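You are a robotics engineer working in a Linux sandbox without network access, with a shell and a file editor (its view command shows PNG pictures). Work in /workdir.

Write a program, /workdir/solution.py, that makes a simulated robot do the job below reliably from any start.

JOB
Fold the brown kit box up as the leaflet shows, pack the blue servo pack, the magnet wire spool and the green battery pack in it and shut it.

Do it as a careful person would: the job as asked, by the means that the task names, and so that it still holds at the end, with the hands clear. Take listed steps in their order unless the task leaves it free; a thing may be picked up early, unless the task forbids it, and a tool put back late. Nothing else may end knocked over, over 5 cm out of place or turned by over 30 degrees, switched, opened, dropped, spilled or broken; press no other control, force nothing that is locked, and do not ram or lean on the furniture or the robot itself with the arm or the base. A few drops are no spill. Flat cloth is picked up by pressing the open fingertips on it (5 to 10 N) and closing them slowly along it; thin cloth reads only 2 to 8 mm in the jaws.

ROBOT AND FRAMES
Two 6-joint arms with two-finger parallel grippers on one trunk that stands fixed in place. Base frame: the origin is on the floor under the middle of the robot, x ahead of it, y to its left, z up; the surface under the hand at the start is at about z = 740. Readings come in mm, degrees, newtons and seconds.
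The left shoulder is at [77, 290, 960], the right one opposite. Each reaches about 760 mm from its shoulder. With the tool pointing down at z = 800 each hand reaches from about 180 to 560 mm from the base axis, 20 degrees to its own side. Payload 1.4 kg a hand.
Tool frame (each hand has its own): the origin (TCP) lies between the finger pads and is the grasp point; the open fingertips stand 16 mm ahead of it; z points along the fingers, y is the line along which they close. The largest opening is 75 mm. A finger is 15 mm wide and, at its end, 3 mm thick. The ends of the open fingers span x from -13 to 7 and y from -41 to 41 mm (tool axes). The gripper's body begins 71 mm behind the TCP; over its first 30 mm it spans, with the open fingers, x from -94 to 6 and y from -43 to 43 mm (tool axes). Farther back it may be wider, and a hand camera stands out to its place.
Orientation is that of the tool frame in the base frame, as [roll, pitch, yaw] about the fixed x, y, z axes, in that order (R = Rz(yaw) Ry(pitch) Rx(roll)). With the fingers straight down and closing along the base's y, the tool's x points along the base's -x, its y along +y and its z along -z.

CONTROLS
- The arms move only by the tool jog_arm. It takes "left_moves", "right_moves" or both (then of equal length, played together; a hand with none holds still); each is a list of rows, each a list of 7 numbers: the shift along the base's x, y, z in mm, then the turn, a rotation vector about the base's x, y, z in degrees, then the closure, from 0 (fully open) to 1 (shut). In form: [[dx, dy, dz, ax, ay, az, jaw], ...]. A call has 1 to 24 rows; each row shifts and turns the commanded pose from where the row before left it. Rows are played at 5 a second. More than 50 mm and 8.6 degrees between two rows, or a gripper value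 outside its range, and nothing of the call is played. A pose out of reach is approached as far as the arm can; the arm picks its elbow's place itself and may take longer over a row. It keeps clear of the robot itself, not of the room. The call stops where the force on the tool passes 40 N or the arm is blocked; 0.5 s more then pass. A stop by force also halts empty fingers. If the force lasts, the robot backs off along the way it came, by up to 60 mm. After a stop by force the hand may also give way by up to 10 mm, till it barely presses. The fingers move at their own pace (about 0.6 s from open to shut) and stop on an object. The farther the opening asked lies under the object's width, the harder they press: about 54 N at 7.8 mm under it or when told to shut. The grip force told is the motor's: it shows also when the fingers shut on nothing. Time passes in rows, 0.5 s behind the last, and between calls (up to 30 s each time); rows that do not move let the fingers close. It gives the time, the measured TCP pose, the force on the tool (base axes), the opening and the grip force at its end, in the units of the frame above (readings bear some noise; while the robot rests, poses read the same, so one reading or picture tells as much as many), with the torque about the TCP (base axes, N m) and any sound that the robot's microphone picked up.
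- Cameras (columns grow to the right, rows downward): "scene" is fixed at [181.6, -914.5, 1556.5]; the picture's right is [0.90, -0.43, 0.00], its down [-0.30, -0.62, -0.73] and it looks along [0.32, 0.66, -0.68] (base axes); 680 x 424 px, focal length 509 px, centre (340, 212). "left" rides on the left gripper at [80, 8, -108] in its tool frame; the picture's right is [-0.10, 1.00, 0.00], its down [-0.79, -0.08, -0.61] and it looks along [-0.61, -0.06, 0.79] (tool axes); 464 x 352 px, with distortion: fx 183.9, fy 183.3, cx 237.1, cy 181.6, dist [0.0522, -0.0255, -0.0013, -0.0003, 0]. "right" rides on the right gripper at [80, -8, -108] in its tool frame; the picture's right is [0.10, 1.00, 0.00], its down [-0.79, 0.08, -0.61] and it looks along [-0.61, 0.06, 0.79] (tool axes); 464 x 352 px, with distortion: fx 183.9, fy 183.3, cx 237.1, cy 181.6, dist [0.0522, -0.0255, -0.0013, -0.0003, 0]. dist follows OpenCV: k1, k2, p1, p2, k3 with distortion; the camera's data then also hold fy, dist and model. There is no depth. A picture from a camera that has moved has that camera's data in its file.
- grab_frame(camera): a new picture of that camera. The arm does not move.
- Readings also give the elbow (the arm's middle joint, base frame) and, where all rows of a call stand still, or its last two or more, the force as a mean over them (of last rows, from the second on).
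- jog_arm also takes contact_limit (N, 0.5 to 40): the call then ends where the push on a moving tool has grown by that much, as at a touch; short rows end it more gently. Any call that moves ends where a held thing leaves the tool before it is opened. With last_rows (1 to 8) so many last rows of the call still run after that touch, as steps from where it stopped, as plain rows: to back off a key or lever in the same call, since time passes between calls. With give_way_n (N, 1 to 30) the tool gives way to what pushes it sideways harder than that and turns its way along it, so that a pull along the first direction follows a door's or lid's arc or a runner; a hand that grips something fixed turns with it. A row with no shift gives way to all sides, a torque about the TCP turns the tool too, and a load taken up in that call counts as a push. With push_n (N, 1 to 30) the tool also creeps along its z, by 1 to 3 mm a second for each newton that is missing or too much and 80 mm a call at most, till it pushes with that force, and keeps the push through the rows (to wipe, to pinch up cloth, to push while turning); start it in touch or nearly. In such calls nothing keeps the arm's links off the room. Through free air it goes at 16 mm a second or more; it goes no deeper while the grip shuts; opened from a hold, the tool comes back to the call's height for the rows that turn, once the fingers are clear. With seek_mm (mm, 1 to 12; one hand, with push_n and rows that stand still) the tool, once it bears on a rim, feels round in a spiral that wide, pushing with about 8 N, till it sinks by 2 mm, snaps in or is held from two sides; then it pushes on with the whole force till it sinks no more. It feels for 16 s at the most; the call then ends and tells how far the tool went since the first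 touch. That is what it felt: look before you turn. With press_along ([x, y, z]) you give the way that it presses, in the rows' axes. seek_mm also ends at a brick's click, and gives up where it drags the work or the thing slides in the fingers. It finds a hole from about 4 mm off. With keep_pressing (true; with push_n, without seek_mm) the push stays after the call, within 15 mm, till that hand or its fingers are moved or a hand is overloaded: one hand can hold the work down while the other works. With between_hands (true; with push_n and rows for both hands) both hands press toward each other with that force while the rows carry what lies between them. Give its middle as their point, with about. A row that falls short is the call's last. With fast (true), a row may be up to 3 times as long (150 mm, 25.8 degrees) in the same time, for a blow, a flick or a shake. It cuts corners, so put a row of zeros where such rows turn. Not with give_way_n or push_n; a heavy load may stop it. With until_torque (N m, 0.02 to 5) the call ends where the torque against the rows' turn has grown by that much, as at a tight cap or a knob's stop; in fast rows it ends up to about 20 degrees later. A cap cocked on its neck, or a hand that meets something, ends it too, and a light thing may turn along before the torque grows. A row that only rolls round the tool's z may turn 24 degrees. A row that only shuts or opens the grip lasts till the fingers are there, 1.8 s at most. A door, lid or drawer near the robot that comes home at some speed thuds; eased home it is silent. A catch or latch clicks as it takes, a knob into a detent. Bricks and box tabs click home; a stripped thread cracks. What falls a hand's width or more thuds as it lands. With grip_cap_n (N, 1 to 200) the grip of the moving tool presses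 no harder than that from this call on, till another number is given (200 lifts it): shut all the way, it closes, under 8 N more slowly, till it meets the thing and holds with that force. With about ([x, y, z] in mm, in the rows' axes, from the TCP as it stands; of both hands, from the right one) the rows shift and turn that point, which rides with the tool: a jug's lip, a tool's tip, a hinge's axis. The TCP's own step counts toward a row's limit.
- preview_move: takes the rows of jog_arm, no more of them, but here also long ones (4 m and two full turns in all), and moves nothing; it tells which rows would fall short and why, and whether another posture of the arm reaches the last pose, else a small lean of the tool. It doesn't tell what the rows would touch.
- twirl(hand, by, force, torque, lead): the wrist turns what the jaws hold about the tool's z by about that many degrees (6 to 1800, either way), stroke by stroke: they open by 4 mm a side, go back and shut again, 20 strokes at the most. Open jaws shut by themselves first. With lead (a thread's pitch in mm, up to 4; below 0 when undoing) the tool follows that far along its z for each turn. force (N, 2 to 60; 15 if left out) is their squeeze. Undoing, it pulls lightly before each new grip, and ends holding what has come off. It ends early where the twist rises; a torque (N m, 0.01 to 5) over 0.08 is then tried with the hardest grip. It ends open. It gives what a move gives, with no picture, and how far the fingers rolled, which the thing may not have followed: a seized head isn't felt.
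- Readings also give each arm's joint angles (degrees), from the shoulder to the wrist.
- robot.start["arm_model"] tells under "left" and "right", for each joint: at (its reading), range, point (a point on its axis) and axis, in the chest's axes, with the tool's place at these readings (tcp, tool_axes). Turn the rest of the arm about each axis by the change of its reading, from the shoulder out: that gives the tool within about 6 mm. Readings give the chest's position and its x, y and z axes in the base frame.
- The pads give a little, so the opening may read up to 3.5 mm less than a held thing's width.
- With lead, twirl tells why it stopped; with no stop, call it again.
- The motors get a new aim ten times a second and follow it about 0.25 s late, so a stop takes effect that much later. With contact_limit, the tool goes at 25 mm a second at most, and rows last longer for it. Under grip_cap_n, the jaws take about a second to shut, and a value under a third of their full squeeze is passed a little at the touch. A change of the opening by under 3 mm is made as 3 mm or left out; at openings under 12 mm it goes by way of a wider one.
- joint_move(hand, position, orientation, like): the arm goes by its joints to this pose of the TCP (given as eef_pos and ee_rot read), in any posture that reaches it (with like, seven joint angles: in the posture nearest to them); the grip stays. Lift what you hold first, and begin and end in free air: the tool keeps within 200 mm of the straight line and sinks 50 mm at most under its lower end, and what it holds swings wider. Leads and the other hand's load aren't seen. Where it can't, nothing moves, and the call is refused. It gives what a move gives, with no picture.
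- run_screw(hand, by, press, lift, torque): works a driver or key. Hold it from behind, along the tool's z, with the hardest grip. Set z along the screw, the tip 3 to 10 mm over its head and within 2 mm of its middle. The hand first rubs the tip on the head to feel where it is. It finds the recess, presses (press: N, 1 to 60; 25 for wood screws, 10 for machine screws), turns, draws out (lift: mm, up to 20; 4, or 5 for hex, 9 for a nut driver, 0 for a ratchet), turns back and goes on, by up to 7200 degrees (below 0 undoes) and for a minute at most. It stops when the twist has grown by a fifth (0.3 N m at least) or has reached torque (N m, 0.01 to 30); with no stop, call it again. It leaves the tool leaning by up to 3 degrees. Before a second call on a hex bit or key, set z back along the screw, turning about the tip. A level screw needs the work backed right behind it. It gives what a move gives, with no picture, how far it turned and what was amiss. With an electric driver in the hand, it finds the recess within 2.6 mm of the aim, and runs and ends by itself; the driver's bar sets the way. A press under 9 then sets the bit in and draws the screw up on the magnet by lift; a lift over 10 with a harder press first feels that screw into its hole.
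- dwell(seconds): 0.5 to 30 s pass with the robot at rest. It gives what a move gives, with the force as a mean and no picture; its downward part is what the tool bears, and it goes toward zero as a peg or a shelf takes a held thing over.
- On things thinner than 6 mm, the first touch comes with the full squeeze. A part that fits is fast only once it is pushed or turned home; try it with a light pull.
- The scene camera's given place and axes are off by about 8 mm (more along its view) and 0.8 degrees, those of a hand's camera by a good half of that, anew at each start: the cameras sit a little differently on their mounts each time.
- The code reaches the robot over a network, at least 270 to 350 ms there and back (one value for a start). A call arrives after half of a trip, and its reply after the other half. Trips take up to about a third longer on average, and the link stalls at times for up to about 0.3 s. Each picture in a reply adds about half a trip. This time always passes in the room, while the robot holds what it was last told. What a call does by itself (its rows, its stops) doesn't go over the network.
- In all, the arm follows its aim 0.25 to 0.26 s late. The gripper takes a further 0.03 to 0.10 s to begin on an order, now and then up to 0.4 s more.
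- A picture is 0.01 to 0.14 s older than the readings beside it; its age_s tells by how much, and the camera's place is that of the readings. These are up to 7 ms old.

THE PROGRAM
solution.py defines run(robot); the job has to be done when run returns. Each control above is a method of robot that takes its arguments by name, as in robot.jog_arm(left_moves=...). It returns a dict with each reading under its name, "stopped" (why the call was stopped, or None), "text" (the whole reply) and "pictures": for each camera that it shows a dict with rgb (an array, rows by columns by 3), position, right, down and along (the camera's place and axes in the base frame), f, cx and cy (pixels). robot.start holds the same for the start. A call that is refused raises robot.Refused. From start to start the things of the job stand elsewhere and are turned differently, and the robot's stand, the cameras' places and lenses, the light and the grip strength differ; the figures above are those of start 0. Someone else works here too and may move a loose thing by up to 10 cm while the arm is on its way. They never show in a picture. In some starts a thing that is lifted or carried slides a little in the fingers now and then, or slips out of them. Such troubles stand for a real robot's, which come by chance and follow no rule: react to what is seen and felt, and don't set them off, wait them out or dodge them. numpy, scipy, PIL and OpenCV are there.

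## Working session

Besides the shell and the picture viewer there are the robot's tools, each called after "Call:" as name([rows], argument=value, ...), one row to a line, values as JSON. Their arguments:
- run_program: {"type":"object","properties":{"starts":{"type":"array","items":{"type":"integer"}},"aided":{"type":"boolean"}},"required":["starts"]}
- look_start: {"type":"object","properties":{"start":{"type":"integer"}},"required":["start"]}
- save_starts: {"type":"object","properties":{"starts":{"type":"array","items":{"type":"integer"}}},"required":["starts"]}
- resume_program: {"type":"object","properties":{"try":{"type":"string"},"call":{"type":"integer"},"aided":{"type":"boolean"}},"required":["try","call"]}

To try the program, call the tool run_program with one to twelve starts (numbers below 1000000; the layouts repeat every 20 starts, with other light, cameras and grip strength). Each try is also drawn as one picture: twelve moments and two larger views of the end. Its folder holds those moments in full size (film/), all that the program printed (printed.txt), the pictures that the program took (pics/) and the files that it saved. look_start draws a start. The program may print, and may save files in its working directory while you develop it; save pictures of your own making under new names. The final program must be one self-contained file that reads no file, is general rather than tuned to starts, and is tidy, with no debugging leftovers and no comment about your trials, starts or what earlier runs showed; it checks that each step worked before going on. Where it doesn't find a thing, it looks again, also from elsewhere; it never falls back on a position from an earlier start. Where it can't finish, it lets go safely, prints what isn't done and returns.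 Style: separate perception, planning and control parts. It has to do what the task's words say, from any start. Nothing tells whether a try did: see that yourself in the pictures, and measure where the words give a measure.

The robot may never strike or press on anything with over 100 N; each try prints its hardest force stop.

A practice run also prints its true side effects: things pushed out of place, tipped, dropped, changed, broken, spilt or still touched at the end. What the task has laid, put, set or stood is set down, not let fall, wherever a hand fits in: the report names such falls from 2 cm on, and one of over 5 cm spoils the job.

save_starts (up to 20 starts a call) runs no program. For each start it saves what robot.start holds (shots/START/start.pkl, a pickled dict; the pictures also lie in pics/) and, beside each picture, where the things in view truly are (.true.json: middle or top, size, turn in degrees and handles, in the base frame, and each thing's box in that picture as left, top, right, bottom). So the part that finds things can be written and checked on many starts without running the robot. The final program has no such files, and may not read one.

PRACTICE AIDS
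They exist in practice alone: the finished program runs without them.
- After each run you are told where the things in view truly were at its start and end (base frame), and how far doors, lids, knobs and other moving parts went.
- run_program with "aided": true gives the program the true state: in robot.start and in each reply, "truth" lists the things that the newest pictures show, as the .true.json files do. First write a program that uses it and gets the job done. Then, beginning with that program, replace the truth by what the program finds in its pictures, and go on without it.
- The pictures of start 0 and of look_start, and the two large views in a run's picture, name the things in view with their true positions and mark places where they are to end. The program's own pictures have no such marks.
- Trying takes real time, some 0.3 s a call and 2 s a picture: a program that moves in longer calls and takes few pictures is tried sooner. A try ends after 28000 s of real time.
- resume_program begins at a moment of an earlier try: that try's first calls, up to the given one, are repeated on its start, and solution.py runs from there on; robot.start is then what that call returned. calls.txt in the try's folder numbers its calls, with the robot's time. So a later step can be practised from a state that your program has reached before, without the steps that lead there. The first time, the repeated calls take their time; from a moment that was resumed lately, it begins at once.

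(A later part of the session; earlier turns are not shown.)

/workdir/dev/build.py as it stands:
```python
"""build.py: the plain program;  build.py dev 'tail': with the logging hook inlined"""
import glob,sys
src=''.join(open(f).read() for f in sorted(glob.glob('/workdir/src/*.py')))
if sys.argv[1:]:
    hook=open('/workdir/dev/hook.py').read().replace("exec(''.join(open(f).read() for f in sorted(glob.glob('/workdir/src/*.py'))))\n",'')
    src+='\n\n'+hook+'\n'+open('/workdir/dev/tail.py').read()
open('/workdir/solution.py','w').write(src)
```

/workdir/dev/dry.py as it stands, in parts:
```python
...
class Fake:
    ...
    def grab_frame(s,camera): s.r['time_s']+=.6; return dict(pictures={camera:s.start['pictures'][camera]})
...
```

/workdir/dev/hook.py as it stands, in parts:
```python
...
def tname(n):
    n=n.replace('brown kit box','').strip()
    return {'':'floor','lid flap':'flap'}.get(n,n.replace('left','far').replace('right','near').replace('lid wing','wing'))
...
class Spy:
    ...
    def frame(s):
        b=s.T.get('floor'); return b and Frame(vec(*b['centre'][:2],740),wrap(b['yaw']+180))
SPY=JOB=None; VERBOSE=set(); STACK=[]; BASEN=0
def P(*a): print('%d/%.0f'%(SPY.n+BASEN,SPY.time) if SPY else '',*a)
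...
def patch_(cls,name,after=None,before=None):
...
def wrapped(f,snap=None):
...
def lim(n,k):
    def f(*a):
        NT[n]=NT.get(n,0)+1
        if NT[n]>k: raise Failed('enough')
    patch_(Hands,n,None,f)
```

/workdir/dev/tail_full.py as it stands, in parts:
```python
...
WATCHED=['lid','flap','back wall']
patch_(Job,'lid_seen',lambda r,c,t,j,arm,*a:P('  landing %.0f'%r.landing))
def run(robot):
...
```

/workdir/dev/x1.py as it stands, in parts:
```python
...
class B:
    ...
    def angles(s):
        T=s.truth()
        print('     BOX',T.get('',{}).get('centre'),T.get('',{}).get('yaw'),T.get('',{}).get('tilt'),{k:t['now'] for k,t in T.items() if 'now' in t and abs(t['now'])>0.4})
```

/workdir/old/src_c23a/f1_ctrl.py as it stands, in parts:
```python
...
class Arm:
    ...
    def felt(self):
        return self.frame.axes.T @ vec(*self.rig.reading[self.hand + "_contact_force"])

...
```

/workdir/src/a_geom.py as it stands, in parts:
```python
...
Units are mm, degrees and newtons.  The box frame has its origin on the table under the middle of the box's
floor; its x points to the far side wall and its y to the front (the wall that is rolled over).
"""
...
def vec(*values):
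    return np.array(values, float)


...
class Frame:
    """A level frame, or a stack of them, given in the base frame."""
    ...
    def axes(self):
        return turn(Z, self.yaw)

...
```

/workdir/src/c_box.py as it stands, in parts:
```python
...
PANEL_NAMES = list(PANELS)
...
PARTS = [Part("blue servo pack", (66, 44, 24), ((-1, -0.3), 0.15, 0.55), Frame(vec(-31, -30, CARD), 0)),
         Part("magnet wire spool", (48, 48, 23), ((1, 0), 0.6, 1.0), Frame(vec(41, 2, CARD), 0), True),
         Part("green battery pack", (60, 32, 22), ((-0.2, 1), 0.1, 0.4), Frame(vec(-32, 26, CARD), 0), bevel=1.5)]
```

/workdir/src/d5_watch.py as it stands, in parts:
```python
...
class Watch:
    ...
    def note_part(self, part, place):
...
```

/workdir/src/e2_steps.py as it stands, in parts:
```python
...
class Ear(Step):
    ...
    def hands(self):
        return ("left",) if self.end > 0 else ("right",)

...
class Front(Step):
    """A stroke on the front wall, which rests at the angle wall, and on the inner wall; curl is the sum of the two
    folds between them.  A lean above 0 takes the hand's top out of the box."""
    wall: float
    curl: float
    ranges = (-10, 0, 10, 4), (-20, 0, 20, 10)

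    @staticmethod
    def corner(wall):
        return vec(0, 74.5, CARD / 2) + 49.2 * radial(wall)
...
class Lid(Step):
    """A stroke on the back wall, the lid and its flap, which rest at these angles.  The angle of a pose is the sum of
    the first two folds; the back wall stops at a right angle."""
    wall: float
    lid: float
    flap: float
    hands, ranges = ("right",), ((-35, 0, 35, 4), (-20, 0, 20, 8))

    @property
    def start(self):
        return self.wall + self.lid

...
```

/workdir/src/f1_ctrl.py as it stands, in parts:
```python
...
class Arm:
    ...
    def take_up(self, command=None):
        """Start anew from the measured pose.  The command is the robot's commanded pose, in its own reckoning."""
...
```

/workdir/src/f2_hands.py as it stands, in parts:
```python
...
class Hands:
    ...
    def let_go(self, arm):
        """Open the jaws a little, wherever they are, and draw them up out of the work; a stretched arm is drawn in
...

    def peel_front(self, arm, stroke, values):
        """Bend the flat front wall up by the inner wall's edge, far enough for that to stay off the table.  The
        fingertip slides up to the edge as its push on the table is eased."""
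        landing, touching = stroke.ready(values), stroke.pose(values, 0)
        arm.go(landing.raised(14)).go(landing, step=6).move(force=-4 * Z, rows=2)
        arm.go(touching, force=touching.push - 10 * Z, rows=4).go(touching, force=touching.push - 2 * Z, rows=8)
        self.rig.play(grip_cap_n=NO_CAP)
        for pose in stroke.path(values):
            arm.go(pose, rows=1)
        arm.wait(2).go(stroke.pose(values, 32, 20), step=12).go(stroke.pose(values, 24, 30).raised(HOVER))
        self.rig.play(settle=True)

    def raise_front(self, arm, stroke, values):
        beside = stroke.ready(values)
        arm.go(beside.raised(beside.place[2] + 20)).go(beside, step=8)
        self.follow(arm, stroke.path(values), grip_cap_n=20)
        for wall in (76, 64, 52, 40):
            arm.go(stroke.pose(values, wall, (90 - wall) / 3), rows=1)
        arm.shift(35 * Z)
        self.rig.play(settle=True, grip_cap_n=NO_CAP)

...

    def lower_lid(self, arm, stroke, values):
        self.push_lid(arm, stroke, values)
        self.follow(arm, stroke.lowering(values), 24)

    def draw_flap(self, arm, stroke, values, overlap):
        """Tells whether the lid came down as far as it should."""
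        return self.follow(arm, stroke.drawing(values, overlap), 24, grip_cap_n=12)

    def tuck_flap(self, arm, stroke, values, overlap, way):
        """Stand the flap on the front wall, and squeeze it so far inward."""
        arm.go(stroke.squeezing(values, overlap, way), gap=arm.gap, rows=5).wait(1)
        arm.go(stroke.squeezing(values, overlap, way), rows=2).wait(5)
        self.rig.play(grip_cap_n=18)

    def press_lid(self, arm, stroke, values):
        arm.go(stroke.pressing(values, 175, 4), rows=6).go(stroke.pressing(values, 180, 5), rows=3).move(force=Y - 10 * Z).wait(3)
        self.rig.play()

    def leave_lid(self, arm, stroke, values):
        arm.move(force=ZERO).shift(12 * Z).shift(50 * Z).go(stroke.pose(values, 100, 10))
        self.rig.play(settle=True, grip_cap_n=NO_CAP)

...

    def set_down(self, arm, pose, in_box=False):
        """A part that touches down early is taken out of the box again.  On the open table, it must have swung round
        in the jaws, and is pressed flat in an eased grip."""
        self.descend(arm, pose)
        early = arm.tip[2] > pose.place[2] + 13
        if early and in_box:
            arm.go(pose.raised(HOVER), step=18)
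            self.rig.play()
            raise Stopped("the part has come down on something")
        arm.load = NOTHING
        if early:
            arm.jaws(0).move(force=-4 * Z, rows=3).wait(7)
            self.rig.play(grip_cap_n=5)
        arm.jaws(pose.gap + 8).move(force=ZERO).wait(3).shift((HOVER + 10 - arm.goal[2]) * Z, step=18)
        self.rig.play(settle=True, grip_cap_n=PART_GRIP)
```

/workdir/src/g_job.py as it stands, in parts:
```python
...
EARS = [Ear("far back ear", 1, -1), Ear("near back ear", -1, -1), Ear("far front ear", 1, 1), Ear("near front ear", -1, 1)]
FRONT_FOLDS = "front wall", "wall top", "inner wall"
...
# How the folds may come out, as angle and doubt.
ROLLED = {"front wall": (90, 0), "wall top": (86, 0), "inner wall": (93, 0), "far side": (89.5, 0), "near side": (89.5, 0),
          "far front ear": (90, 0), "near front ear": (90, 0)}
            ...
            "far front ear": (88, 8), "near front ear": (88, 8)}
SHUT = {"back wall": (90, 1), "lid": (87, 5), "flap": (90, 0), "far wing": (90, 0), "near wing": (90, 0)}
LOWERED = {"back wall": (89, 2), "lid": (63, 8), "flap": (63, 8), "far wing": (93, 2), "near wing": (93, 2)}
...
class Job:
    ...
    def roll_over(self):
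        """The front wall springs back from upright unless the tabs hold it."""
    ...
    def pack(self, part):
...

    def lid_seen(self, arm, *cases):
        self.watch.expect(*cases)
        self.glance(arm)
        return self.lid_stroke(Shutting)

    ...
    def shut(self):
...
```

View /workdir/sheet_128.png

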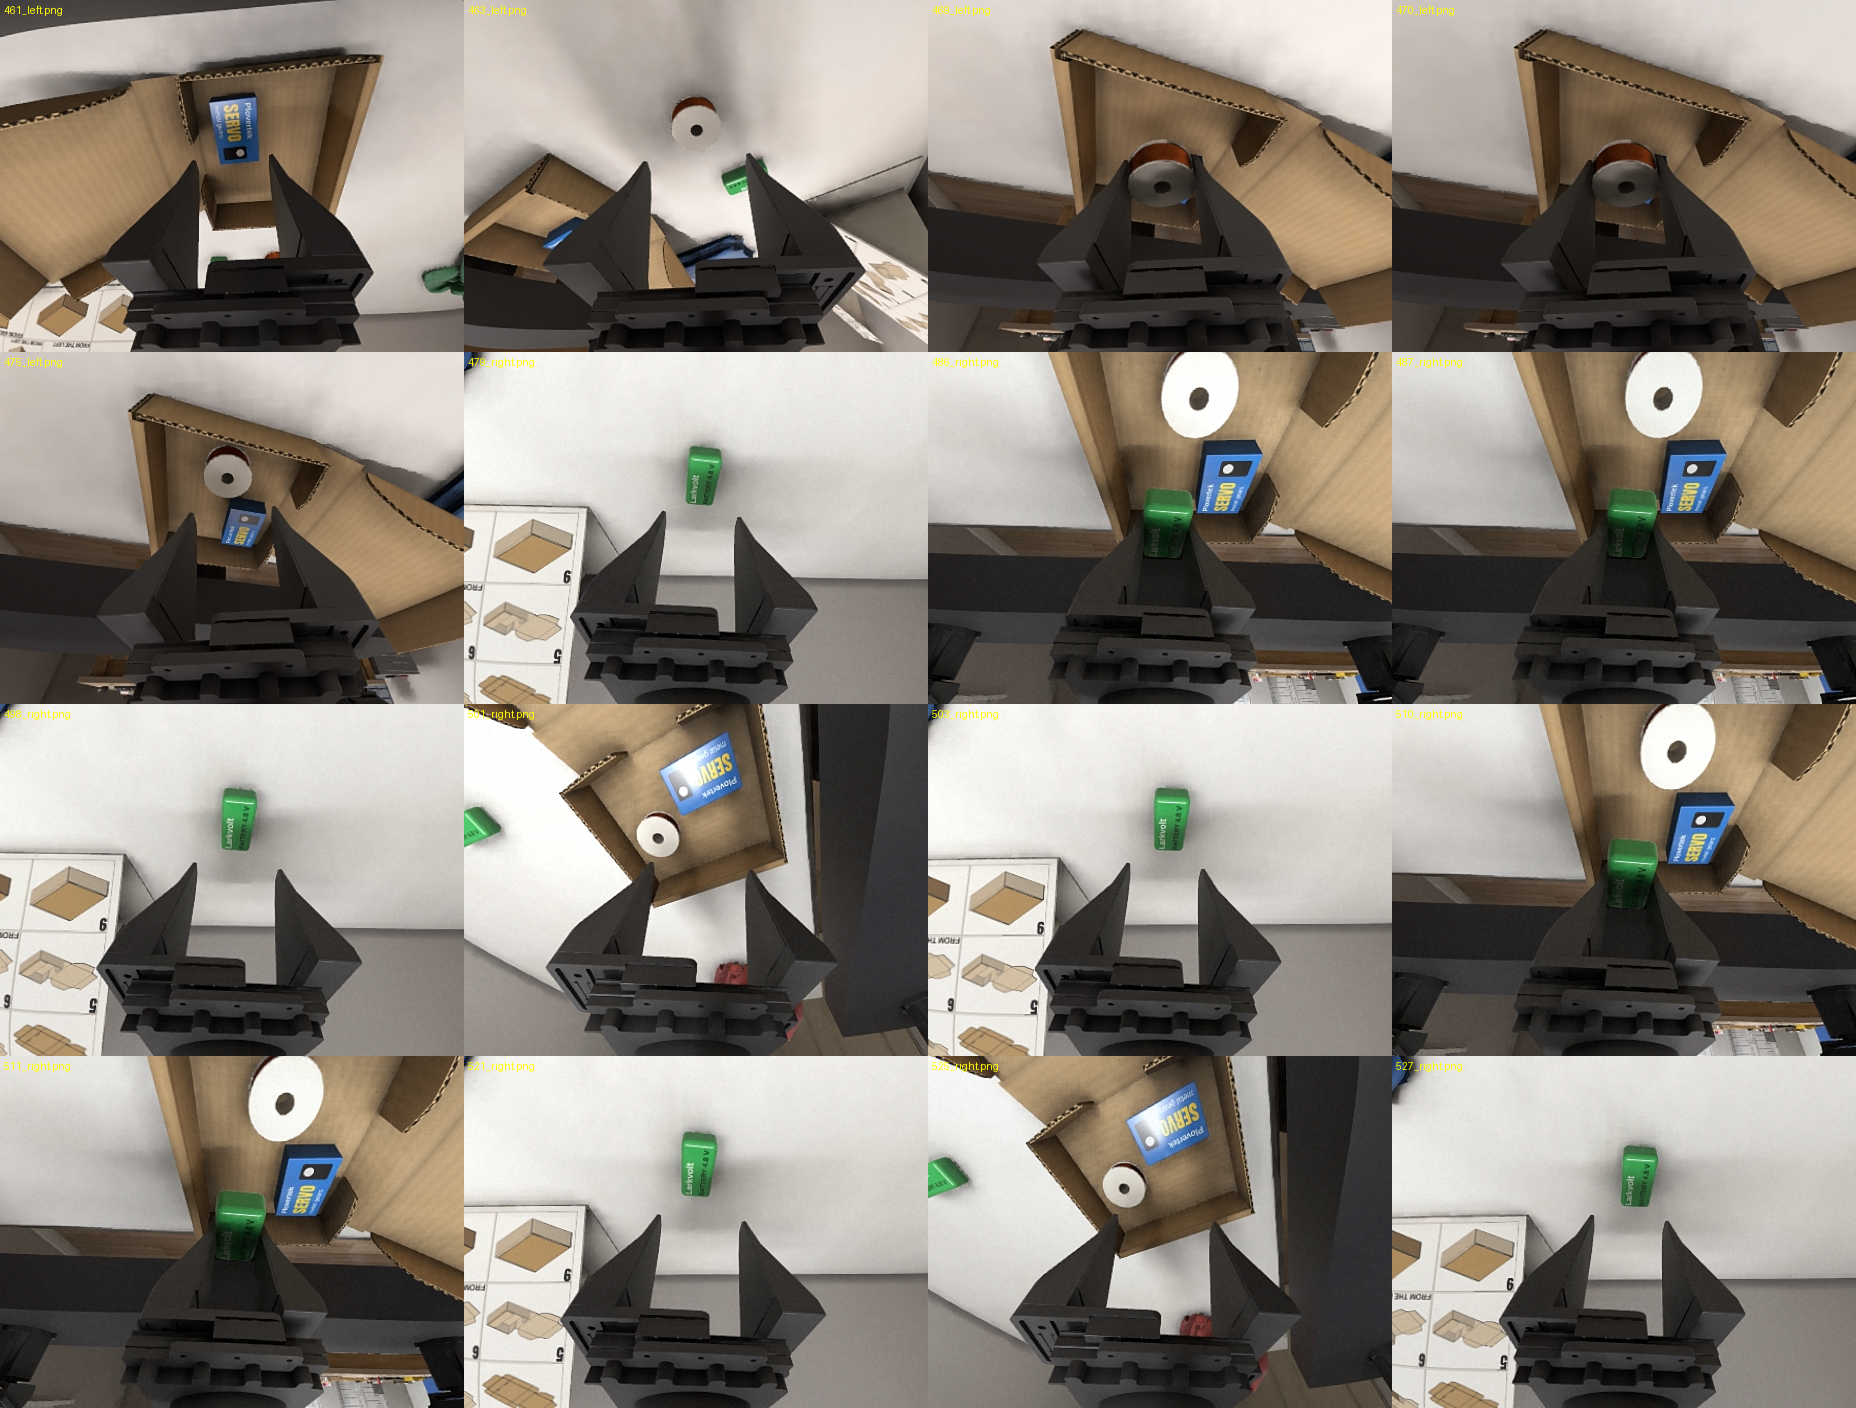

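View /workdir/sheet_130.png

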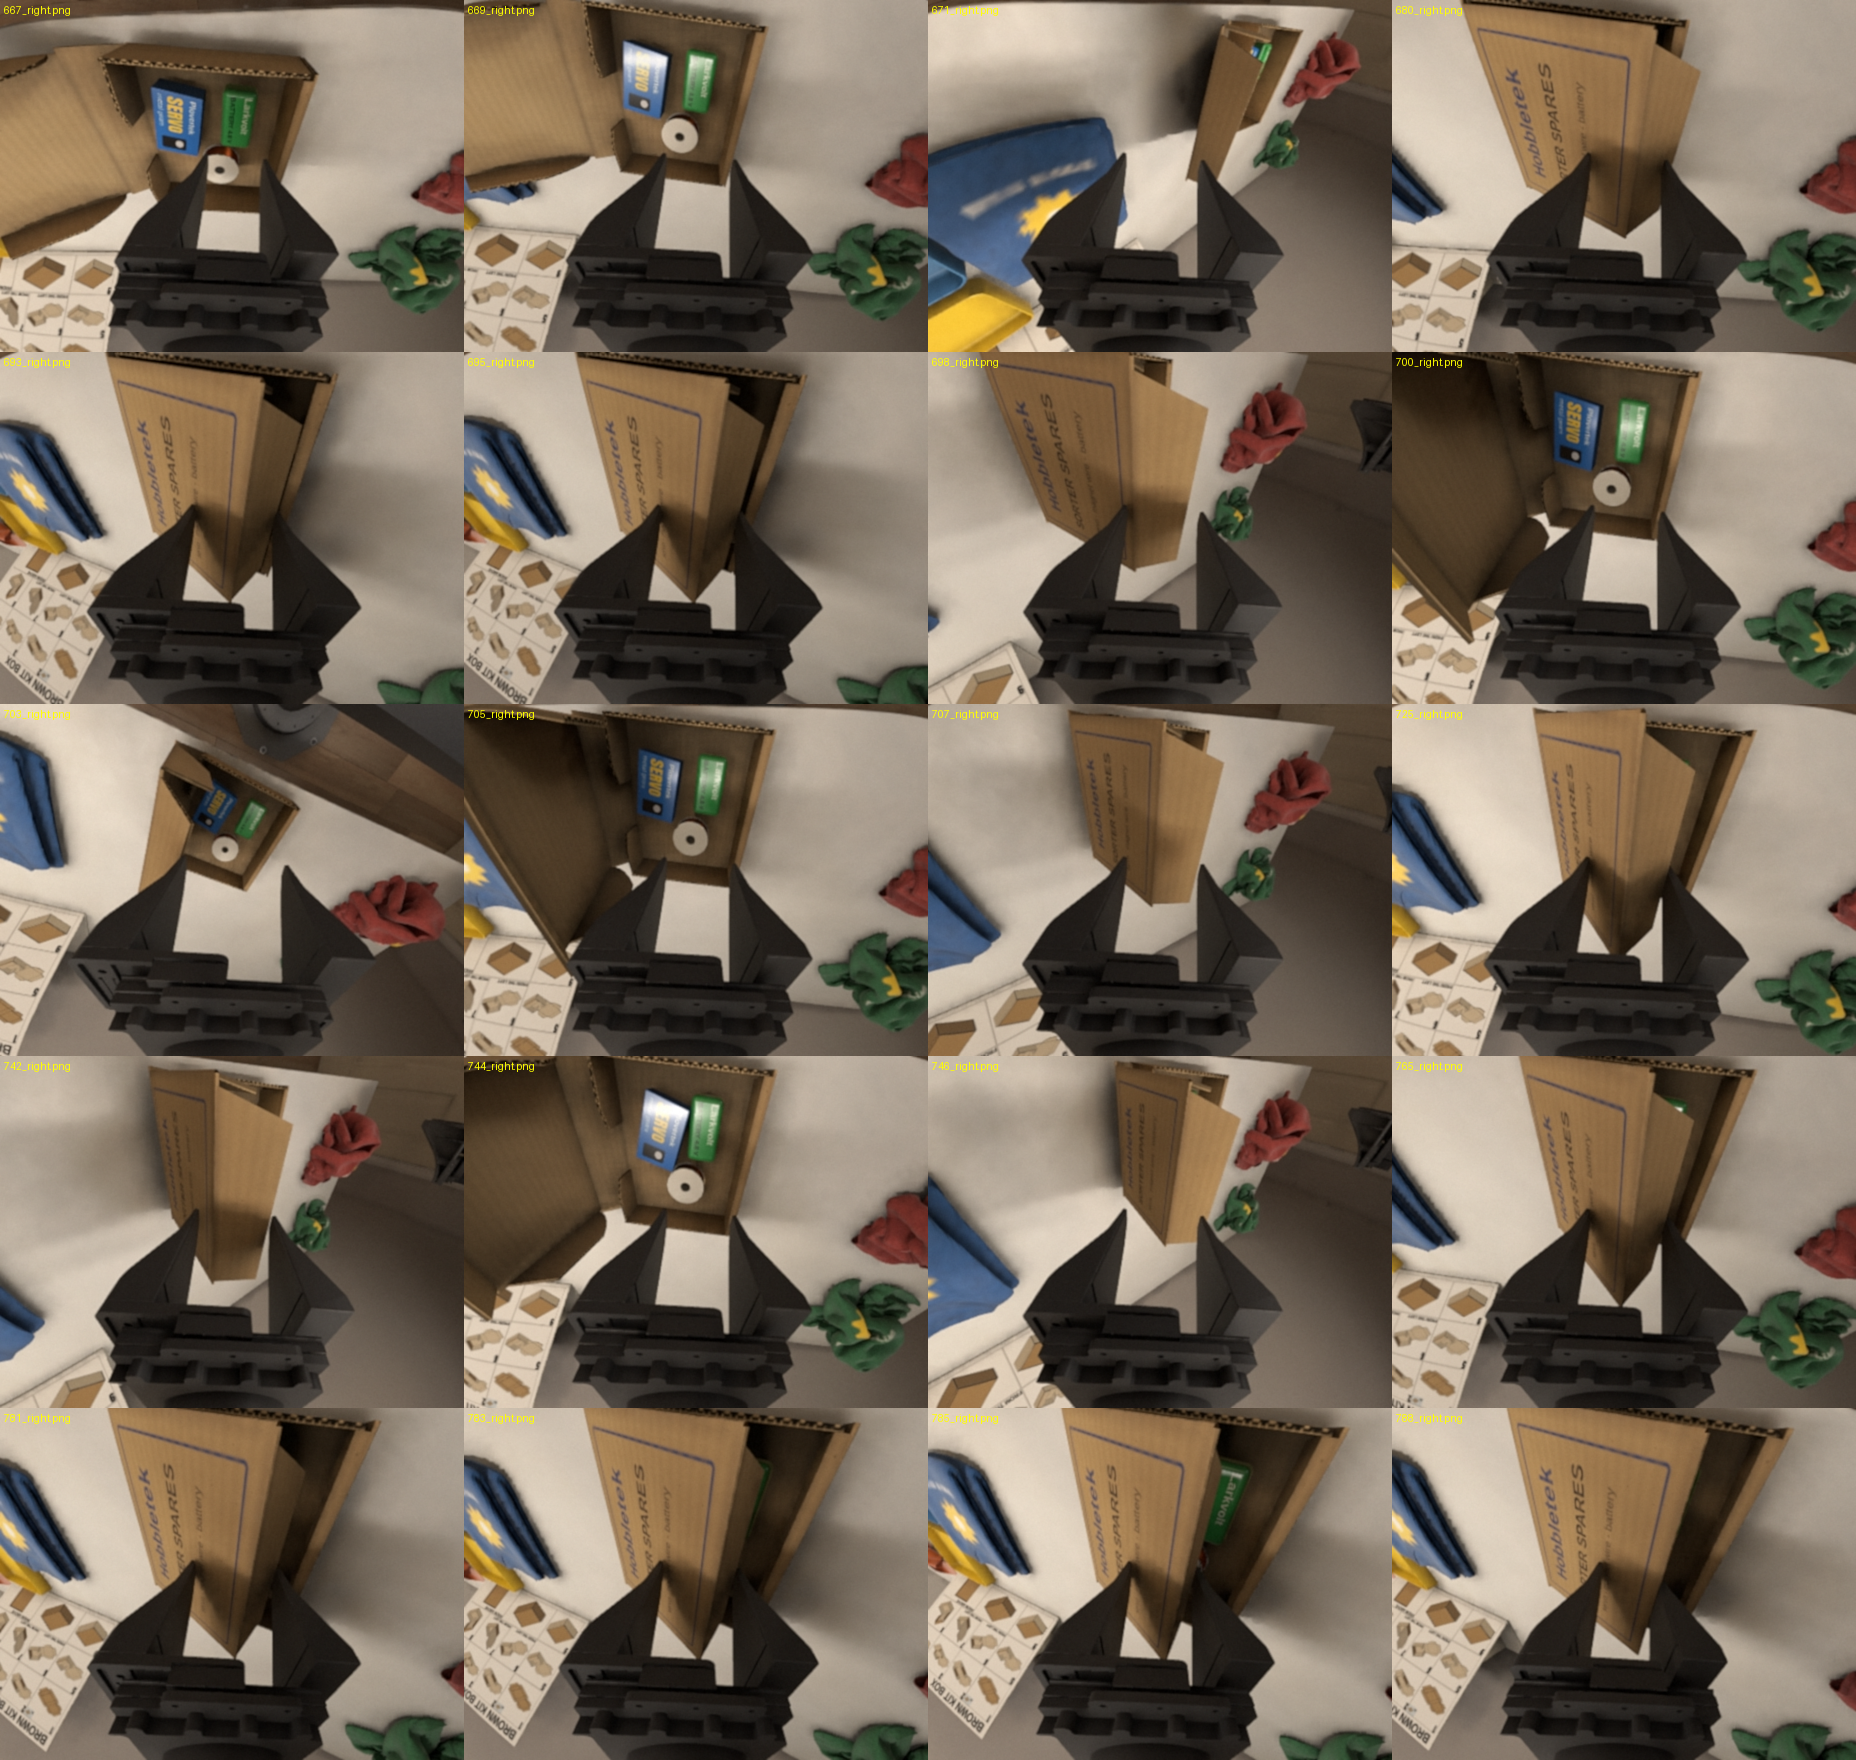

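```bash
cd /workdir && cat > dev/tail.py <<'E'
TIME_UP=99999
def felt_(a): return a.frame.axes.T @ vec(*a.rig.reading[a.hand + "_contact_force"])
patch_(Job,'lid_seen',lambda r,c,t,j,arm,*a:P('  landing %.0f'%r.landing))
def from_truth(job,guess,holder=None):
    w=job.watch
    for c in ('scene','left','right'): SPY.T.update({tname(t['name']):t for t in SPY.grab_frame(camera=c).get('truth',[])})
    w.frame=SPY.frame(); w.drift=8; w.places={}; w.packed={}
    for k,n in enumerate(PANEL_NAMES):
        if n in guess: w.angles[k],w.doubts[k]=guess[n],(3 if guess[n] not in (89.5,90,86,93) else 0)
    for p in PARTS:
        t=SPY.T[p.name]; w.note_part(p,Frame(vec(*t['centre'][:2],740),t.get('yaw',0)))
    job.resting.clear()
    for a in job.rig.arms.values(): a.frame=w.frame; a.take_up(None)
    for a in job.rig.arms.values():
        if a.position[2]<800: job.hands.let_go(a)
EARED={'far side':84,'near side':84,**{e.panel:84 for e in EARS}}
BOXED={**EARED,**{k:v[0] for k,v in ROLLED.items()},'back wall':35,'lid':1,'flap':60,'far wing':96,'near wing':96}
def which(robot):
    t=robot.start['time_s']; return 138 if 460<t<468.9 else 123 if 469<t<500 else 128 if t<1100 else 130
def body(job,S):
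    global WATCHED
    if S in(123,138):
        WATCHED=FRONT_FOLDS; VERBOSE.update({'peel_front','raise_front'}); lim('peel_front',2); lim('raise_front',2)
        from_truth(job,{**EARED,'front wall':12 if S==123 else 0.1}); job.roll_over()
    if S==128:
        WATCHED=[]; VERBOSE.update({'set_down'}); from_truth(job,BOXED); job.pack(PARTS[2])
    if S==130:
        WATCHED=['lid','flap','back wall','far wing','near wing','far side','near side']; VERBOSE.update({'press_lid','leave_lid','tuck_flap','draw_flap','lower_lid'}); lim('lower_lid',1)
        from_truth(job,BOXED); job.shut()
def run(robot):
    S=which(robot); wrapped(lambda job:body(job,S),'/workdir/runs/091_start%d/snap_0.pkl'%S)(robot)
E
python dev/build.py dev; sed -n 596,660p runs/090_start130/calls.txt | paste - - - - - - | cut -c1-220; cat src/f1_ctrl.py
```

```text
596 1461.9 s jog_arm	597 1464.4 s jog_arm	598 1466.6 s jog_arm	599 1467.9 s jog_arm	600 1472.8 s jog_arm	601 1473.1 s grab_frame
602 1473.8 s grab_frame	603 1475.8 s jog_arm	604 1478.3 s jog_arm	605 1481.4 s jog_arm	606 1481.7 s grab_frame	607 1484.3 s jog_arm
608 1484.7 s grab_frame	609 1488.8 s jog_arm	610 1489.2 s grab_frame	611 1490.9 s jog_arm	612 1496.6 s jog_arm	613 1498.8 s jog_arm
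614 1500.0 s jog_arm	615 1501.3 s jog_arm	616 1502.6 s jog_arm	617 1503.8 s jog_arm	618 1505.1 s jog_arm	619 1505.5 s grab_frame
620 1507.3 s jog_arm	621 1508.6 s jog_arm	622 1509.9 s jog_arm	623 1511.2 s jog_arm	624 1512.4 s jog_arm	625 1513.6 s jog_arm
626 1514.9 s jog_arm	627 1516.2 s jog_arm	628 1517.4 s jog_arm	629 1518.7 s jog_arm	630 1519.9 s jog_arm	631 1521.2 s jog_arm
632 1521.5 s grab_frame	633 1525.7 s jog_arm	634 1526.0 s grab_frame	635 1531.3 s jog_arm	636 1534.8 s jog_arm	637 1535.2 s grab_frame
638 1540.8 s jog_arm	639 1541.2 s grab_frame	640 1545.6 s jog_arm	641 1546.0 s grab_frame	642 1548.8 s jog_arm	643 1549.1 s grab_frame
644 1552.8 s jog_arm	645 1553.2 s grab_frame	646 1555.1 s jog_arm	647 1558.0 s jog_arm	648 1559.2 s jog_arm	649 1560.5 s jog_arm
650 1561.7 s jog_arm	651 1563.0 s jog_arm	652 1564.3 s jog_arm	653 1565.5 s jog_arm	654 1566.8 s jog_arm	655 1568.0 s jog_arm
656 1569.3 s jog_arm	657 1570.6 s jog_arm	658 1571.8 s jog_arm	659 1573.1 s jog_arm	660 1574.4 s jog_arm	

# =====================================================================================================
# Control: soft arms that are steered by a place and a force
# =====================================================================================================

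SHORTFALL_LIMIT = 15.0


class Stopped(Exception):
    """The robot ended a move early or could not follow it."""


class Arm:
    """Collects the rows of one arm.  Places, axes and forces are given in self.frame, the box frame as this
    arm's own camera last saw it.  The aim is set off from the goal by what friction and the force take."""

    def __init__(self, rig, chain):
        self.rig, self.chain, self.hand, self.nominal = rig, chain, chain.hand, Chain(chain.hand)
        self.frame, self.point, self.gap = BASE, FINGERTIP, FULL_GAP
        self.load = NOTHING
        self.lag_up, self.lag_down = JOINT_FRICTION.copy(), -JOINT_FRICTION
        self.take_up()
        self.unsure = True

    def take_up(self, command=None):
        """Start anew from the measured pose.  The command is the robot's commanded pose, in its own reckoning."""
        self.q = self.read_joints()
        self.position, self.axes = self.chain.tcp(self.q)
        self.command = command or read_pose(self.rig.reading, self.hand)
        self.lag = self.nominal.joints(*self.command) - self.q
        self.force, self.torque, self.rows, self.unsure = ZERO, ZERO, [], False
        self.aim = (*self.command, self.closure)

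    def read_joints(self):
        return self.nominal.joints(*read_pose(self.rig.reading, self.hand))

    def measured(self):
        return self.chain.tcp(self.read_joints())

    @property
    def balls(self):
        return self.chain.balls(self.q)

    @property
    def outlines(self):
        """Its balls as the arm is meant to stand, as it stands and as it is aimed."""
        return self.chain.balls(np.stack([self.q, self.read_joints(), self.nominal.joints(*self.command)])[:, None])

    @property
    def tip(self):
        position, axes = self.measured()
        return self.frame.from_base(position + axes @ self.point)

    @property
    def attitude(self):
        return self.frame.axes.T @ self.measured()[1]

    @property
    def goal(self):
        return self.frame.from_base(self.position + self.axes @ self.point)

    @property
    def width(self):
        return self.rig.reading[self.hand + "_gripper_width"]

    @property
    def closure(self):
        return 1.0 if len(self.load) else np.clip(1 - self.gap / FULL_GAP, 0, 1)

    def move(self, place=None, axes=None, force=None, gap=None, point=None, torque=None, rows=None, step=25.0):
        """Take the working point straight to a place while all else (the torque is in N mm) changes evenly."""
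        start = (self.position + self.axes @ self.point, self.force, self.torque, self.point, self.gap)
        end = (None if place is None else self.frame.to_base(place), None if force is None else self.frame.axes @ force,
               None if torque is None else self.frame.axes @ torque, point, gap)
        change = [0 * a if b is None else b - a for a, b in zip(start, end)]
        axes0, spin = self.axes, ZERO if axes is None else turn_of(self.frame.axes @ axes @ self.axes.T)
        rows = rows or int(np.ceil(max(norm(change[0]) / step, norm(spin) / 6, norm(change[1]) / 8, 1)))
        for share in np.arange(1, rows + 1) / rows:
            place, self.force, self.torque, self.point, self.gap = (a + share * b for a, b in zip(start, change))
            self.axes = turn(spin, share) @ axes0
            self.position = place - self.axes @ self.point
            self.add_row(self.chain.joints(self.position, self.axes))
        return self

    def go(self, pose, **options):
        return self.move(pose.place, pose.axes, **{"force": pose.push, "gap": pose.gap, "point": pose.point, **options})

    def jaws(self, gap):
        """From the next row on, ask for this opening."""
        self.gap = float(np.clip(gap, 0, FULL_GAP))
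        return self

    def shift(self, way, **options):
        return self.move(self.goal + way, **options)

    def glide(self, route):
        """Pass through postures at an even pace."""
        route = np.vstack([self.q, route])
        steps = np.maximum(norm(np.diff(self.chain.tcp(route)[0], axis=0)) / 32, np.abs(np.diff(route, axis=0)).max(-1) / 7.5)
        way = np.r_[0, np.cumsum(steps + 1e-6)]
        for along in np.linspace(0, way[-1], int(way[-1]) + 2)[1:]:
            self.add_row(vec(*[np.interp(along, way, joint) for joint in route.T]))
        self.position, self.axes = self.chain.tcp(self.q)
        return self

    def wait(self, rows):
        return self.move(rows=rows)

    def add_row(self, q):
        self.lag = np.clip(self.lag + 6 * (q - self.q), self.lag_down, self.lag_up)
        self.q = q
        push = self.chain.deflection(q, self.position + self.axes @ self.point, self.force, self.torque)
        lead = norm(self.chain.tcp(q + self.lag + push)[0] - self.chain.tcp(q)[0])
        self.aim = (*self.nominal.tcp(q + self.lag + push * min(1, MOST_LEAD / (lead + 1))), self.closure)
        self.rows.append(self.aim)

    def learn_friction(self):
        """After a free move, fit the allowance for friction and sag to where the joints came to rest.  A greater miss
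        than they can cause means that the robot's command isn't what it is taken to be."""
        self.unsure = norm(self.tip - self.goal) > SHORTFALL_LIMIT
        if self.unsure:
            return
        lag = self.q + self.lag - self.read_joints()
        up, down = self.lag >= self.lag_up - 1e-6, self.lag <= self.lag_down + 1e-6
        miss = np.clip(np.where(up, lag - self.lag_up, np.where(down, lag - self.lag_down, 0)), -1, 1)
        self.lag_down = self.lag_down + np.where(down, 0.7, 0.25) * miss
        self.lag_up = np.maximum(self.lag_up + np.where(up, 0.7, 0.25) * miss, self.lag_down + 0.2)


class Rig:
    """The two arms and their link to the robot."""

    def __init__(self, robot, chains):
        self.robot, self.reading, self.clicks = robot, robot.start, 0
        self.arms = {hand: Arm(self, chain) for hand, chain in chains.items()}

    def __getitem__(self, hand):
        return self.arms[hand]

    def call(self, control, **arguments):
        try:
            self.reading = control(**arguments)
        except self.robot.Refused as refusal:
            for arm in self.arms.values():
                arm.unsure = True
            raise Stopped(str(refusal)) from refusal
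        self.clicks += str(self.reading.get("heard")).count("click")

    def play(self, settle=False, **options):
        """Send the collected rows; with settle, the arms end at rest in free air."""
        arms = [arm for arm in self.arms.values() if arm.rows]
        count = max([len(arm.rows) + 2 * settle for arm in arms], default=0)
        aims = [{arm.hand: arm.rows[min(k, len(arm.rows) - 1)] for arm in arms} for k in range(count)]
        for arm in arms:
            arm.rows = []
        while aims:
            moves, reached = self.cut_rows(aims)
            self.call(self.robot.jog_arm, **{hand + "_moves": rows for hand, rows in moves.items()}, **options)
            aims = self.after_stop(aims, reached) if self.reading["stopped"] else aims[reached[-1] + 1:]
            for arm in arms:
                self.check_reach(arm)
        for arm in arms:
            if settle and not arm.force.any() and not arm.unsure:
                arm.learn_friction()

    def after_stop(self, aims, reached):
        """A stop sets the commands of both arms back to where they stand.  Card that slips along the fingers makes
        the robot stop as if it had lost a thing; for that case, this gives the aims that are still to be sent."""
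        stop = self.reading["stopped"]
        if "left the tool" not in stop or any(len(arm.load) for arm in self.arms.values()):
            for arm in self.arms.values():
                arm.take_up()
            raise Stopped(stop)
        for arm in self.arms.values():
            arm.command = read_pose(self.reading, arm.hand)
        row = re.search(r"row (\d+)", stop)
        standing = {hand: arm.aim for hand, arm in self.arms.items()}
        return [{**standing, **aim} for aim in aims[reached[int(row.group(1)) - 1 if row else -1]:]]

    def cut_rows(self, aims):
        """The rows of one call, and for each row the number of the aim that it leads to."""
        moves, reached = {hand: [] for hand in aims[0]}, []
        for k, aim in enumerate(aims):
            steps = {hand: (position - self[hand].command[0], turn_of(axes @ self[hand].command[1].T), closure)
                     for hand, (position, axes, closure) in aim.items()}
            parts = int(np.ceil(max(1, *[max(norm(way) / 49, norm(spin) / 8.5) for way, spin, _ in steps.values()])))
            if len(reached) + parts > 24:
                break
            reached += [k] * parts
            for hand, (way, spin, closure) in steps.items():
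                moves[hand] += [[float(v) for v in (*way / parts, *spin / parts, closure)]] * parts
                self[hand].command = aim[hand][:2]
        return moves, reached

    def check_reach(self, arm):
        notes = [str(note) for key, note in self.reading.items() if key.startswith(arm.hand + " hand out of reach")]
        if notes:
            arm.unsure = True
            if max(map(float, re.findall(r"short by ([\d.]+) mm", notes[0])), default=0) > SHORTFALL_LIMIT:
                raise Stopped("the %s hand fell short: %s" % (arm.hand, notes[0]))

    def pin_command(self, arm):
        """Make the robot's commanded pose known again; the arm has to be in free air."""
        position, axes = read_pose(self.reading, arm.hand)
        position = position + 5 * Z
        orientation = Rotation.from_matrix(axes).as_euler("xyz", degrees=True)
        self.call(self.robot.joint_move, hand=arm.hand, position=position.tolist(), orientation=orientation.tolist())
        arm.take_up((position, axes))

    def travel(self, arm, pose, slabs):
        """Carry a hand through free air to a pose in its frame, over the slabs and around the other arm."""
        if arm.unsure:
            self.pin_command(arm)
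        goal, reach = arm.chain.solve(*pose.tool(arm.frame))
        site = Site({arm.hand: arm.chain}, arm.frame, slabs)
        outline = np.vstack([finger_outline(pose.gap), arm.load])
        route = plan_route(site, arm.hand, arm.q, goal, self[other_hand(arm.hand)].balls, outline)
        if reach < LEAST_ROOM - 10 or route is None:
            raise Stopped("the %s hand finds no way to its place" % arm.hand)
        arm.point, arm.gap = pose.point, pose.gap
        arm.glide(route)
        self.play(settle=True)
        if arm.unsure:
            self.pin_command(arm)
            arm.glide(goal)
            self.play(settle=True)
```

Call:
resume_program(try="090_start123", call=184, aided=true)

```text
start 123: the program ran to its end; ended at 600 s after 63 calls; force stops 0; side effects: kit box lid is still touched; picture: runs/092_start123/film.png
truly, at the start (base frame, mm): brown kit box middle [342.0, 32.0, 741.0], turned 155.0 degrees; blue servo pack middle [526.0, 123.0, 752.0], turned 157.0 degrees; brown kit box inside top [341.0, 31.0, 743.0], turned 155.0 degrees; magnet wire spool middle [520.0, -8.0, 751.0], turned -102.0 degrees; green battery pack middle [545.0, -137.0, 751.0], turned -77.0 degrees; brown kit box left lid wing middle [349.0, -187.0, 741.0], turned to 0.0 degrees (shut 90.0, open 0.0); brown kit box right front ear middle [286.0, 169.0, 741.0], turned to -0.0 degrees (shut 90.0, open 0.0); brown kit box left back ear middle [399.0, -103.0, 741.0], turned to 0.0 degrees (shut 90.0, open 0.0); brown kit box front wall middle [384.0, 123.0, 741.0], turned to -0.0 degrees (shut 90.0, open 0.0); brown kit box wall top middle [395.0, 148.0, 741.0], turned to -0.0 degrees (shut 90.0, open 0.0); brown kit box lid middle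 [261.0, -143.0, 741.0], turned to 0.0 degrees (shut 90.0, open 0.0); brown kit box right side middle [243.0, 78.0, 741.0], turned to -0.0 degrees (shut 90.0, open 0.0); brown kit box inner wall middle [407.0, 173.0, 741.0], turned to 0.0 degrees (shut 90.0, open 0.0); brown kit box back wall middle [300.0, -58.0, 741.0], turned to -0.0 degrees (shut 90.0, open 0.0); brown kit box lid flap middle [224.0, -224.0, 741.0], turned to 0.0 degrees (shut 90.0, open 0.0); red t-shirt middle [294.0, 352.0, 774.0], its own corners (two of the hem, then the upper outer ends) [[249.0, 346.0, 743.0], [290.0, 339.0, 741.0], [341.0, 279.0, 741.0], [275.0, 453.0, 741.0]], the middle of its top edge [349.0, 366.0, 747.0], 21% lying open
truly, at the end (base frame, mm): brown kit box middle [366.0, 1.0, 741.0], turned 167.0 degrees; blue servo pack middle [526.0, 123.0, 752.0], turned 157.0 degrees; brown kit box inside top [365.0, -1.0, 743.0], turned 167.0 degrees; magnet wire spool middle [520.0, -8.0, 751.0], turned -102.0 degrees; green battery pack middle [545.0, -137.0, 751.0], turned -77.0 degrees; brown kit box lid middle [324.0, -188.0, 741.0], turned to 0.1 degrees (shut 90.0, open 0.0); brown kit box wall top middle [381.0, 71.0, 791.0], turned to 89.0 degrees (shut 90.0, open 0.0); brown kit box back wall middle [344.0, -96.0, 741.0], turned to -0.1 degrees (shut 90.0, open 0.0); brown kit box front wall middle [382.0, 74.0, 766.0], turned to 89.4 degrees (shut 90.0, open 0.0); brown kit box inner wall middle [380.0, 67.0, 766.0], turned to 90.2 degrees (shut 90.0, open 0.0); brown kit box right lid wing middle [227.0, -170.0, 742.0], turned to 0.3 degrees (shut 90.0, open 0.0); brown kit box left lid wing middle [419.0, -212.0, 742.0], turned to 0.4 degrees (shut 90.0, open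 0.0); brown kit box lid flap middle [304.0, -275.0, 741.0], turned to 0.1 degrees (shut 90.0, open 0.0); brown kit box right side middle [284.0, 19.0, 766.0], turned to 90.9 degrees (shut 90.0, open 0.0); brown kit box left back ear middle [405.0, -83.0, 766.0], turned to 84.4 degrees (shut 90.0, open 0.0); brown kit box right back ear middle [295.0, -58.0, 766.0], turned to 86.0 degrees (shut 90.0, open 0.0)
truly, parts that move: brown kit box left lid wing turns from 90 (shut) to 0 (open) degrees: 0 at the start, 0 to 0.4 on the way, 0.4 at the end; brown kit box right front ear turns from 90 (shut) to 0 (open) degrees: -0 at the start, -35.1 to 156.5 on the way, 89.6 at the end; brown kit box left back ear turns from 90 (shut) to 0 (open) degrees: 0 at the start, -32.5 to 155.8 on the way, 84.4 at the end; brown kit box front wall turns from 90 (shut) to 0 (open) degrees: -0 at the start, -0.7 to 90.7 on the way, 89.4 at the end; brown kit box wall top turns from 90 (shut) to 0 (open) degrees: -0 at the start, -0.4 to 89 on the way, 89 at the end; brown kit box lid turns from 90 (shut) to 0 (open) degrees: 0 at the start, -0.2 to 2.6 on the way, 0.1 at the end; brown kit box right side turns from 90 (shut) to 0 (open) degrees: -0 at the start, -0.2 to 150.8 on the way, 90.9 at the end; brown kit box inner wall turns from 90 (shut) to 0 (open) degrees: 0 at the start, 0 to 139.8 on the way, 90.2 at the end
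```

Call:
resume_program(try="090_start138", call=182, aided=true)

```text
start 138: the program ran to its end; ended at 534 s after 26 calls; force stops 0; side effects: kit box is still touched; picture: runs/093_start138/film.png
truly, at the start (base frame, mm): brown kit box middle [295.0, -95.0, 741.0], turned -161.0 degrees; blue servo pack middle [525.0, -1.0, 752.0], turned -90.0 degrees; brown kit box inside top [296.0, -97.0, 743.0], turned -161.0 degrees; magnet wire spool middle [513.0, -101.0, 751.0], turned 90.0 degrees; green battery pack middle [550.0, -216.0, 751.0], turned 132.0 degrees; brown kit box lid middle [358.0, -278.0, 741.0], turned to 0.0 degrees (shut 90.0, open 0.0); brown kit box back wall middle [328.0, -189.0, 741.0], turned to -0.0 degrees (shut 90.0, open 0.0); brown kit box right lid wing middle [267.0, -313.0, 741.0], turned to 0.0 degrees (shut 90.0, open 0.0); brown kit box right back ear middle [225.0, -224.0, 741.0], turned to 0.0 degrees (shut 90.0, open 0.0); brown kit box lid flap middle [388.0, -363.0, 741.0], turned to 0.0 degrees (shut 90.0, open 0.0); brown kit box left lid wing middle [452.0, -249.0, 741.0], turned to 0.0 degrees (shut 90.0, open 0.0); brown kit box left back ear middle [430.0, -153.0, 741.0], turned to 0.0 degrees (shut 90.0, open 0.0); brown kit box inner wall middle [245.0, 51.0, 741.0], turned to 0.0 degrees (shut 90.0, open 0.0); brown kit box wall top middle [254.0, 25.0, 741.0], turned to -0.0 degrees (shut 90.0, open 0.0); brown kit box right side middle [193.0, -131.0, 741.0], turned to -0.0 degrees (shut 90.0, open 0.0); brown kit box front wall middle [263.0, -2.0, 741.0], turned to -0.0 degrees (shut 90.0, open 0.0)
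truly, at the end (base frame, mm): brown kit box middle [351.0, -62.0, 741.0], turned 161.0 degrees; blue servo pack middle [526.0, -2.0, 752.0], turned -92.0 degrees; brown kit box inside top [350.0, -64.0, 743.0], turned 161.0 degrees; magnet wire spool middle [580.0, -114.0, 751.0], turned 90.0 degrees; green battery pack middle [550.0, -216.0, 751.0], turned 132.0 degrees; brown kit box back wall middle [319.0, -156.0, 741.0], turned to 0.2 degrees (shut 90.0, open 0.0); brown kit box right back ear middle [269.0, -116.0, 769.0], turned to 77.1 degrees (shut 90.0, open 0.0); brown kit box left back ear middle [382.0, -152.0, 768.0], turned to 82.7 degrees (shut 90.0, open 0.0); brown kit box inner wall middle [401.0, 84.0, 742.0], turned to 0.3 degrees (shut 90.0, open 0.0); brown kit box wall top middle [392.0, 58.0, 742.0], turned to 0.2 degrees (shut 90.0, open 0.0); brown kit box right side middle [269.0, -34.0, 766.0], turned to 83.3 degrees (shut 90.0, open 0.0); brown kit box left side middle [432.0, -90.0, 766.0], turned to 85.3 degrees (shut 90.0, open 0.0); brown kit box front wall middle [383.0, 32.0, 742.0], turned to 0.5 degrees (shut 90.0, open 0.0); brown kit box left front ear middle [429.0, -10.0, 768.0], turned to 83.3 degrees (shut 90.0, open 0.0); brown kit box right front ear middle [320.0, 26.0, 769.0], turned to 85.5 degrees (shut 90.0, open 0.0); brown kit box lid middle [289.0, -245.0, 742.0], turned to -0.2 degrees (shut 90.0, open 0.0)
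truly, parts that move: brown kit box lid turns from 90 (shut) to 0 (open) degrees: 0 at the start, -0.2 to 1.8 on the way, -0.2 at the end; brown kit box back wall turns from 90 (shut) to 0 (open) degrees: -0 at the start, -0.9 to 0.5 on the way, 0.2 at the end; brown kit box right lid wing turns from 90 (shut) to 0 (open) degrees: 0 at the start, 0 to 0.3 on the way, 0.3 at the end; brown kit box right back ear turns from 90 (shut) to 0 (open) degrees: 0 at the start, -30.9 to 157.3 on the way, 77.1 at the end; brown kit box lid flap turns from 90 (shut) to 0 (open) degrees: 0 at the start, 0 to 0.1 on the way, 0.1 at the end; brown kit box left lid wing turns from 90 (shut) to 0 (open) degrees: 0 at the start, 0 to 0.2 on the way, 0.2 at the end; brown kit box left back ear turns from 90 (shut) to 0 (open) degrees: 0 at the start, -32.8 to 149.9 on the way, 82.7 at the end; brown kit box inner wall turns from 90 (shut) to 0 (open) degrees: 0 at the start, -0.8 to 0.5 on the way, 0.3 at the end
```

```bash
cd /workdir; for d in $(ls -d runs/* | tail -2); do echo == $d; cat $d/out.txt | cut -c1-200; done
```

```text
== runs/092_start123
31/484  see r m0.97/74 (359,17,-11) z+0 T(368,3,-14) 
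31/484 PRESS_DOWN  r -30 -3 -0 -53 2 4 room 16
34/490  see l m0.93/63 (355,16,-11) z-1 T(368,3,-14) 
34/490 RAISE_FRONT  l 0 -2 0 room 21
35/493     l g[ -2. 166.  30.] e[-3. -5.  1.] F[ 4.  4. -0.] w0/0 iw=2 wt=3 fw=22
36/495     l g[ -2. 158.  46.] e[-3. -4. -3.] F[ 3.  3. -2.] w0/0 iw=4 wt=5 fw=28
37/496     l g[ -2. 147.  59.] e[-3. -3. -2.] F[ 4.  3. -2.] w0/0 iw=6 wt=7 fw=36
38/497     l g[ -2. 133.  71.] e[-2. -1. -3.] F[ 4.  4. -3.] w0/0 iw=6 wt=8 fw=44
39/499     l g[ -2. 118.  80.] e[-2. -1. -2.] F[ 6.  3. -0.] w0/0 iw=6 wt=8 fw=56
40/500     l g[ -2. 104.  86.] e[-1. -1. -2.] F[ 5.  3. -1.] w0/0 iw=6 wt=8 fw=67
41/501     l g[-2. 89. 90.] e[-1. -1. -3.] F[ 5.  2. -1.] w0/0 iw=6 wt=7 fw=77
42/502     l g[-2. 74. 91.] e[-1. -0. -3.] F[ 5.  2. -2.] w0/0 iw=6 wt=7 fw=87
43/505     l g[ -2. 164.  94.] e[-2.  1. -5.] F[ 0.  0. -1.] w0/0 fw=42
44/505  see l m0.61/46 (356,16,-11) z+0 T(368,3,-14) fw 43/42(10) wt 0/1(5) iw 0/1(5)
46/510  see l m0.86/62 (361,15,-11) z+2 T(368,3,-14) fw 42/42(3) wt -2/1(5) iw -1/1(5)
50/521  see l m0.76/60 (356,16,-11) z-1 T(368,3,-14) wt -1/1(4) iw -1/1(4)
50/521 HOOK_FRONT  l 0 0 0 room 24
55/540  see l m0.76/75 (357,17,-10) z+3 T(366,1,-13) fw 17/16(4) wt 6/1(7) iw 67/68(8)
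58/549  see r m0.99/100 (358,15,-10) z-1 T(366,1,-13) wt 6(7) iw 67(8)
58/549 PRESS_DOWN  r -180 -2 -1 -6 -1 -2 room 24
61/556  see l m0.92/87 (350,15,-10) z-0 T(366,1,-13) wt 9/1(6) iw 73/68(5)
61/556 TUCK_FRONT  l 0 0 3 room 24
81/587 SQUEEZE_FRONT  l 0 0 3 room 24
82/589   squeezed True n1 w8.9 [-49.  67.  21.]
82/589 PRESS_HOME  l 0 0 3 room 24 32
83/595 NOTE [('heard', 'click, click')]
84/599   clicked True
85/599  see l m0.97/95 (357,13,-10) z+1 T(366,1,-13) 
85/599 end wt=89 nfe=90 fw=89 iw=90 ns=91 fbe=84 cpu 12
== runs/093_start138
32/489  see r m0.97/126 (338,-68,-20) z+3 T(351,-62,-19) 
35/498  see r m0.87/90 (342,-69,-20) z+4 T(351,-62,-19) 
35/498 PRESS_DOWN  r -30 -1 -10 -41 -16 -3 room 24
38/504  see l m1.00/88 (345,-69,-20) z+2 T(351,-62,-19) 
38/504 PEEL_FRONT  l 0 -0 -0 room 24
39/510     l g[ -0. 176.   0.] e[ 7. -4. -0.] F[-0.  9.  4.] w30/30 
40/515     l g[ -0. 192.  72.] e[ 1. -1. -4.] F[ 3. -0. -1.] w30/30 
41/515  see l m1.00/92 (346,-68,-20) z+2 T(351,-62,-19) fw -0/1(3) wt -2/-1(5) iw -2/-1(5)
43/519  see l m0.98/88 (344,-70,-20) z+2 T(351,-62,-19) wt -2/-1(4) iw -1/-1(4)
43/519 PEEL_FRONT  l 0 -0 -0 room 24
44/525     l g[ -0. 176.   0.] e[ 3. -3. -0.] F[-4.  9.  4.] w30/30 
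45/530     l g[ -0. 192.  72.] e[-3.  2. -6.] F[ 2. -1. -1.] w30/30 
46/530  see l m1.00/92 (346,-68,-20) z+2 T(351,-62,-19) fw 1/0(3) wt -3/0(5) iw -2/0(5)
48/534  see l m1.00/93 (344,-70,-20) z+2 T(351,-62,-19) wt -3/0(4) iw -2/0(4)
48/534 ABORT Failed('enough')
48/534 end nbe=77 fbe=83 ns=83 fs=85 ffe=83 nfe=86 cpu 8
```

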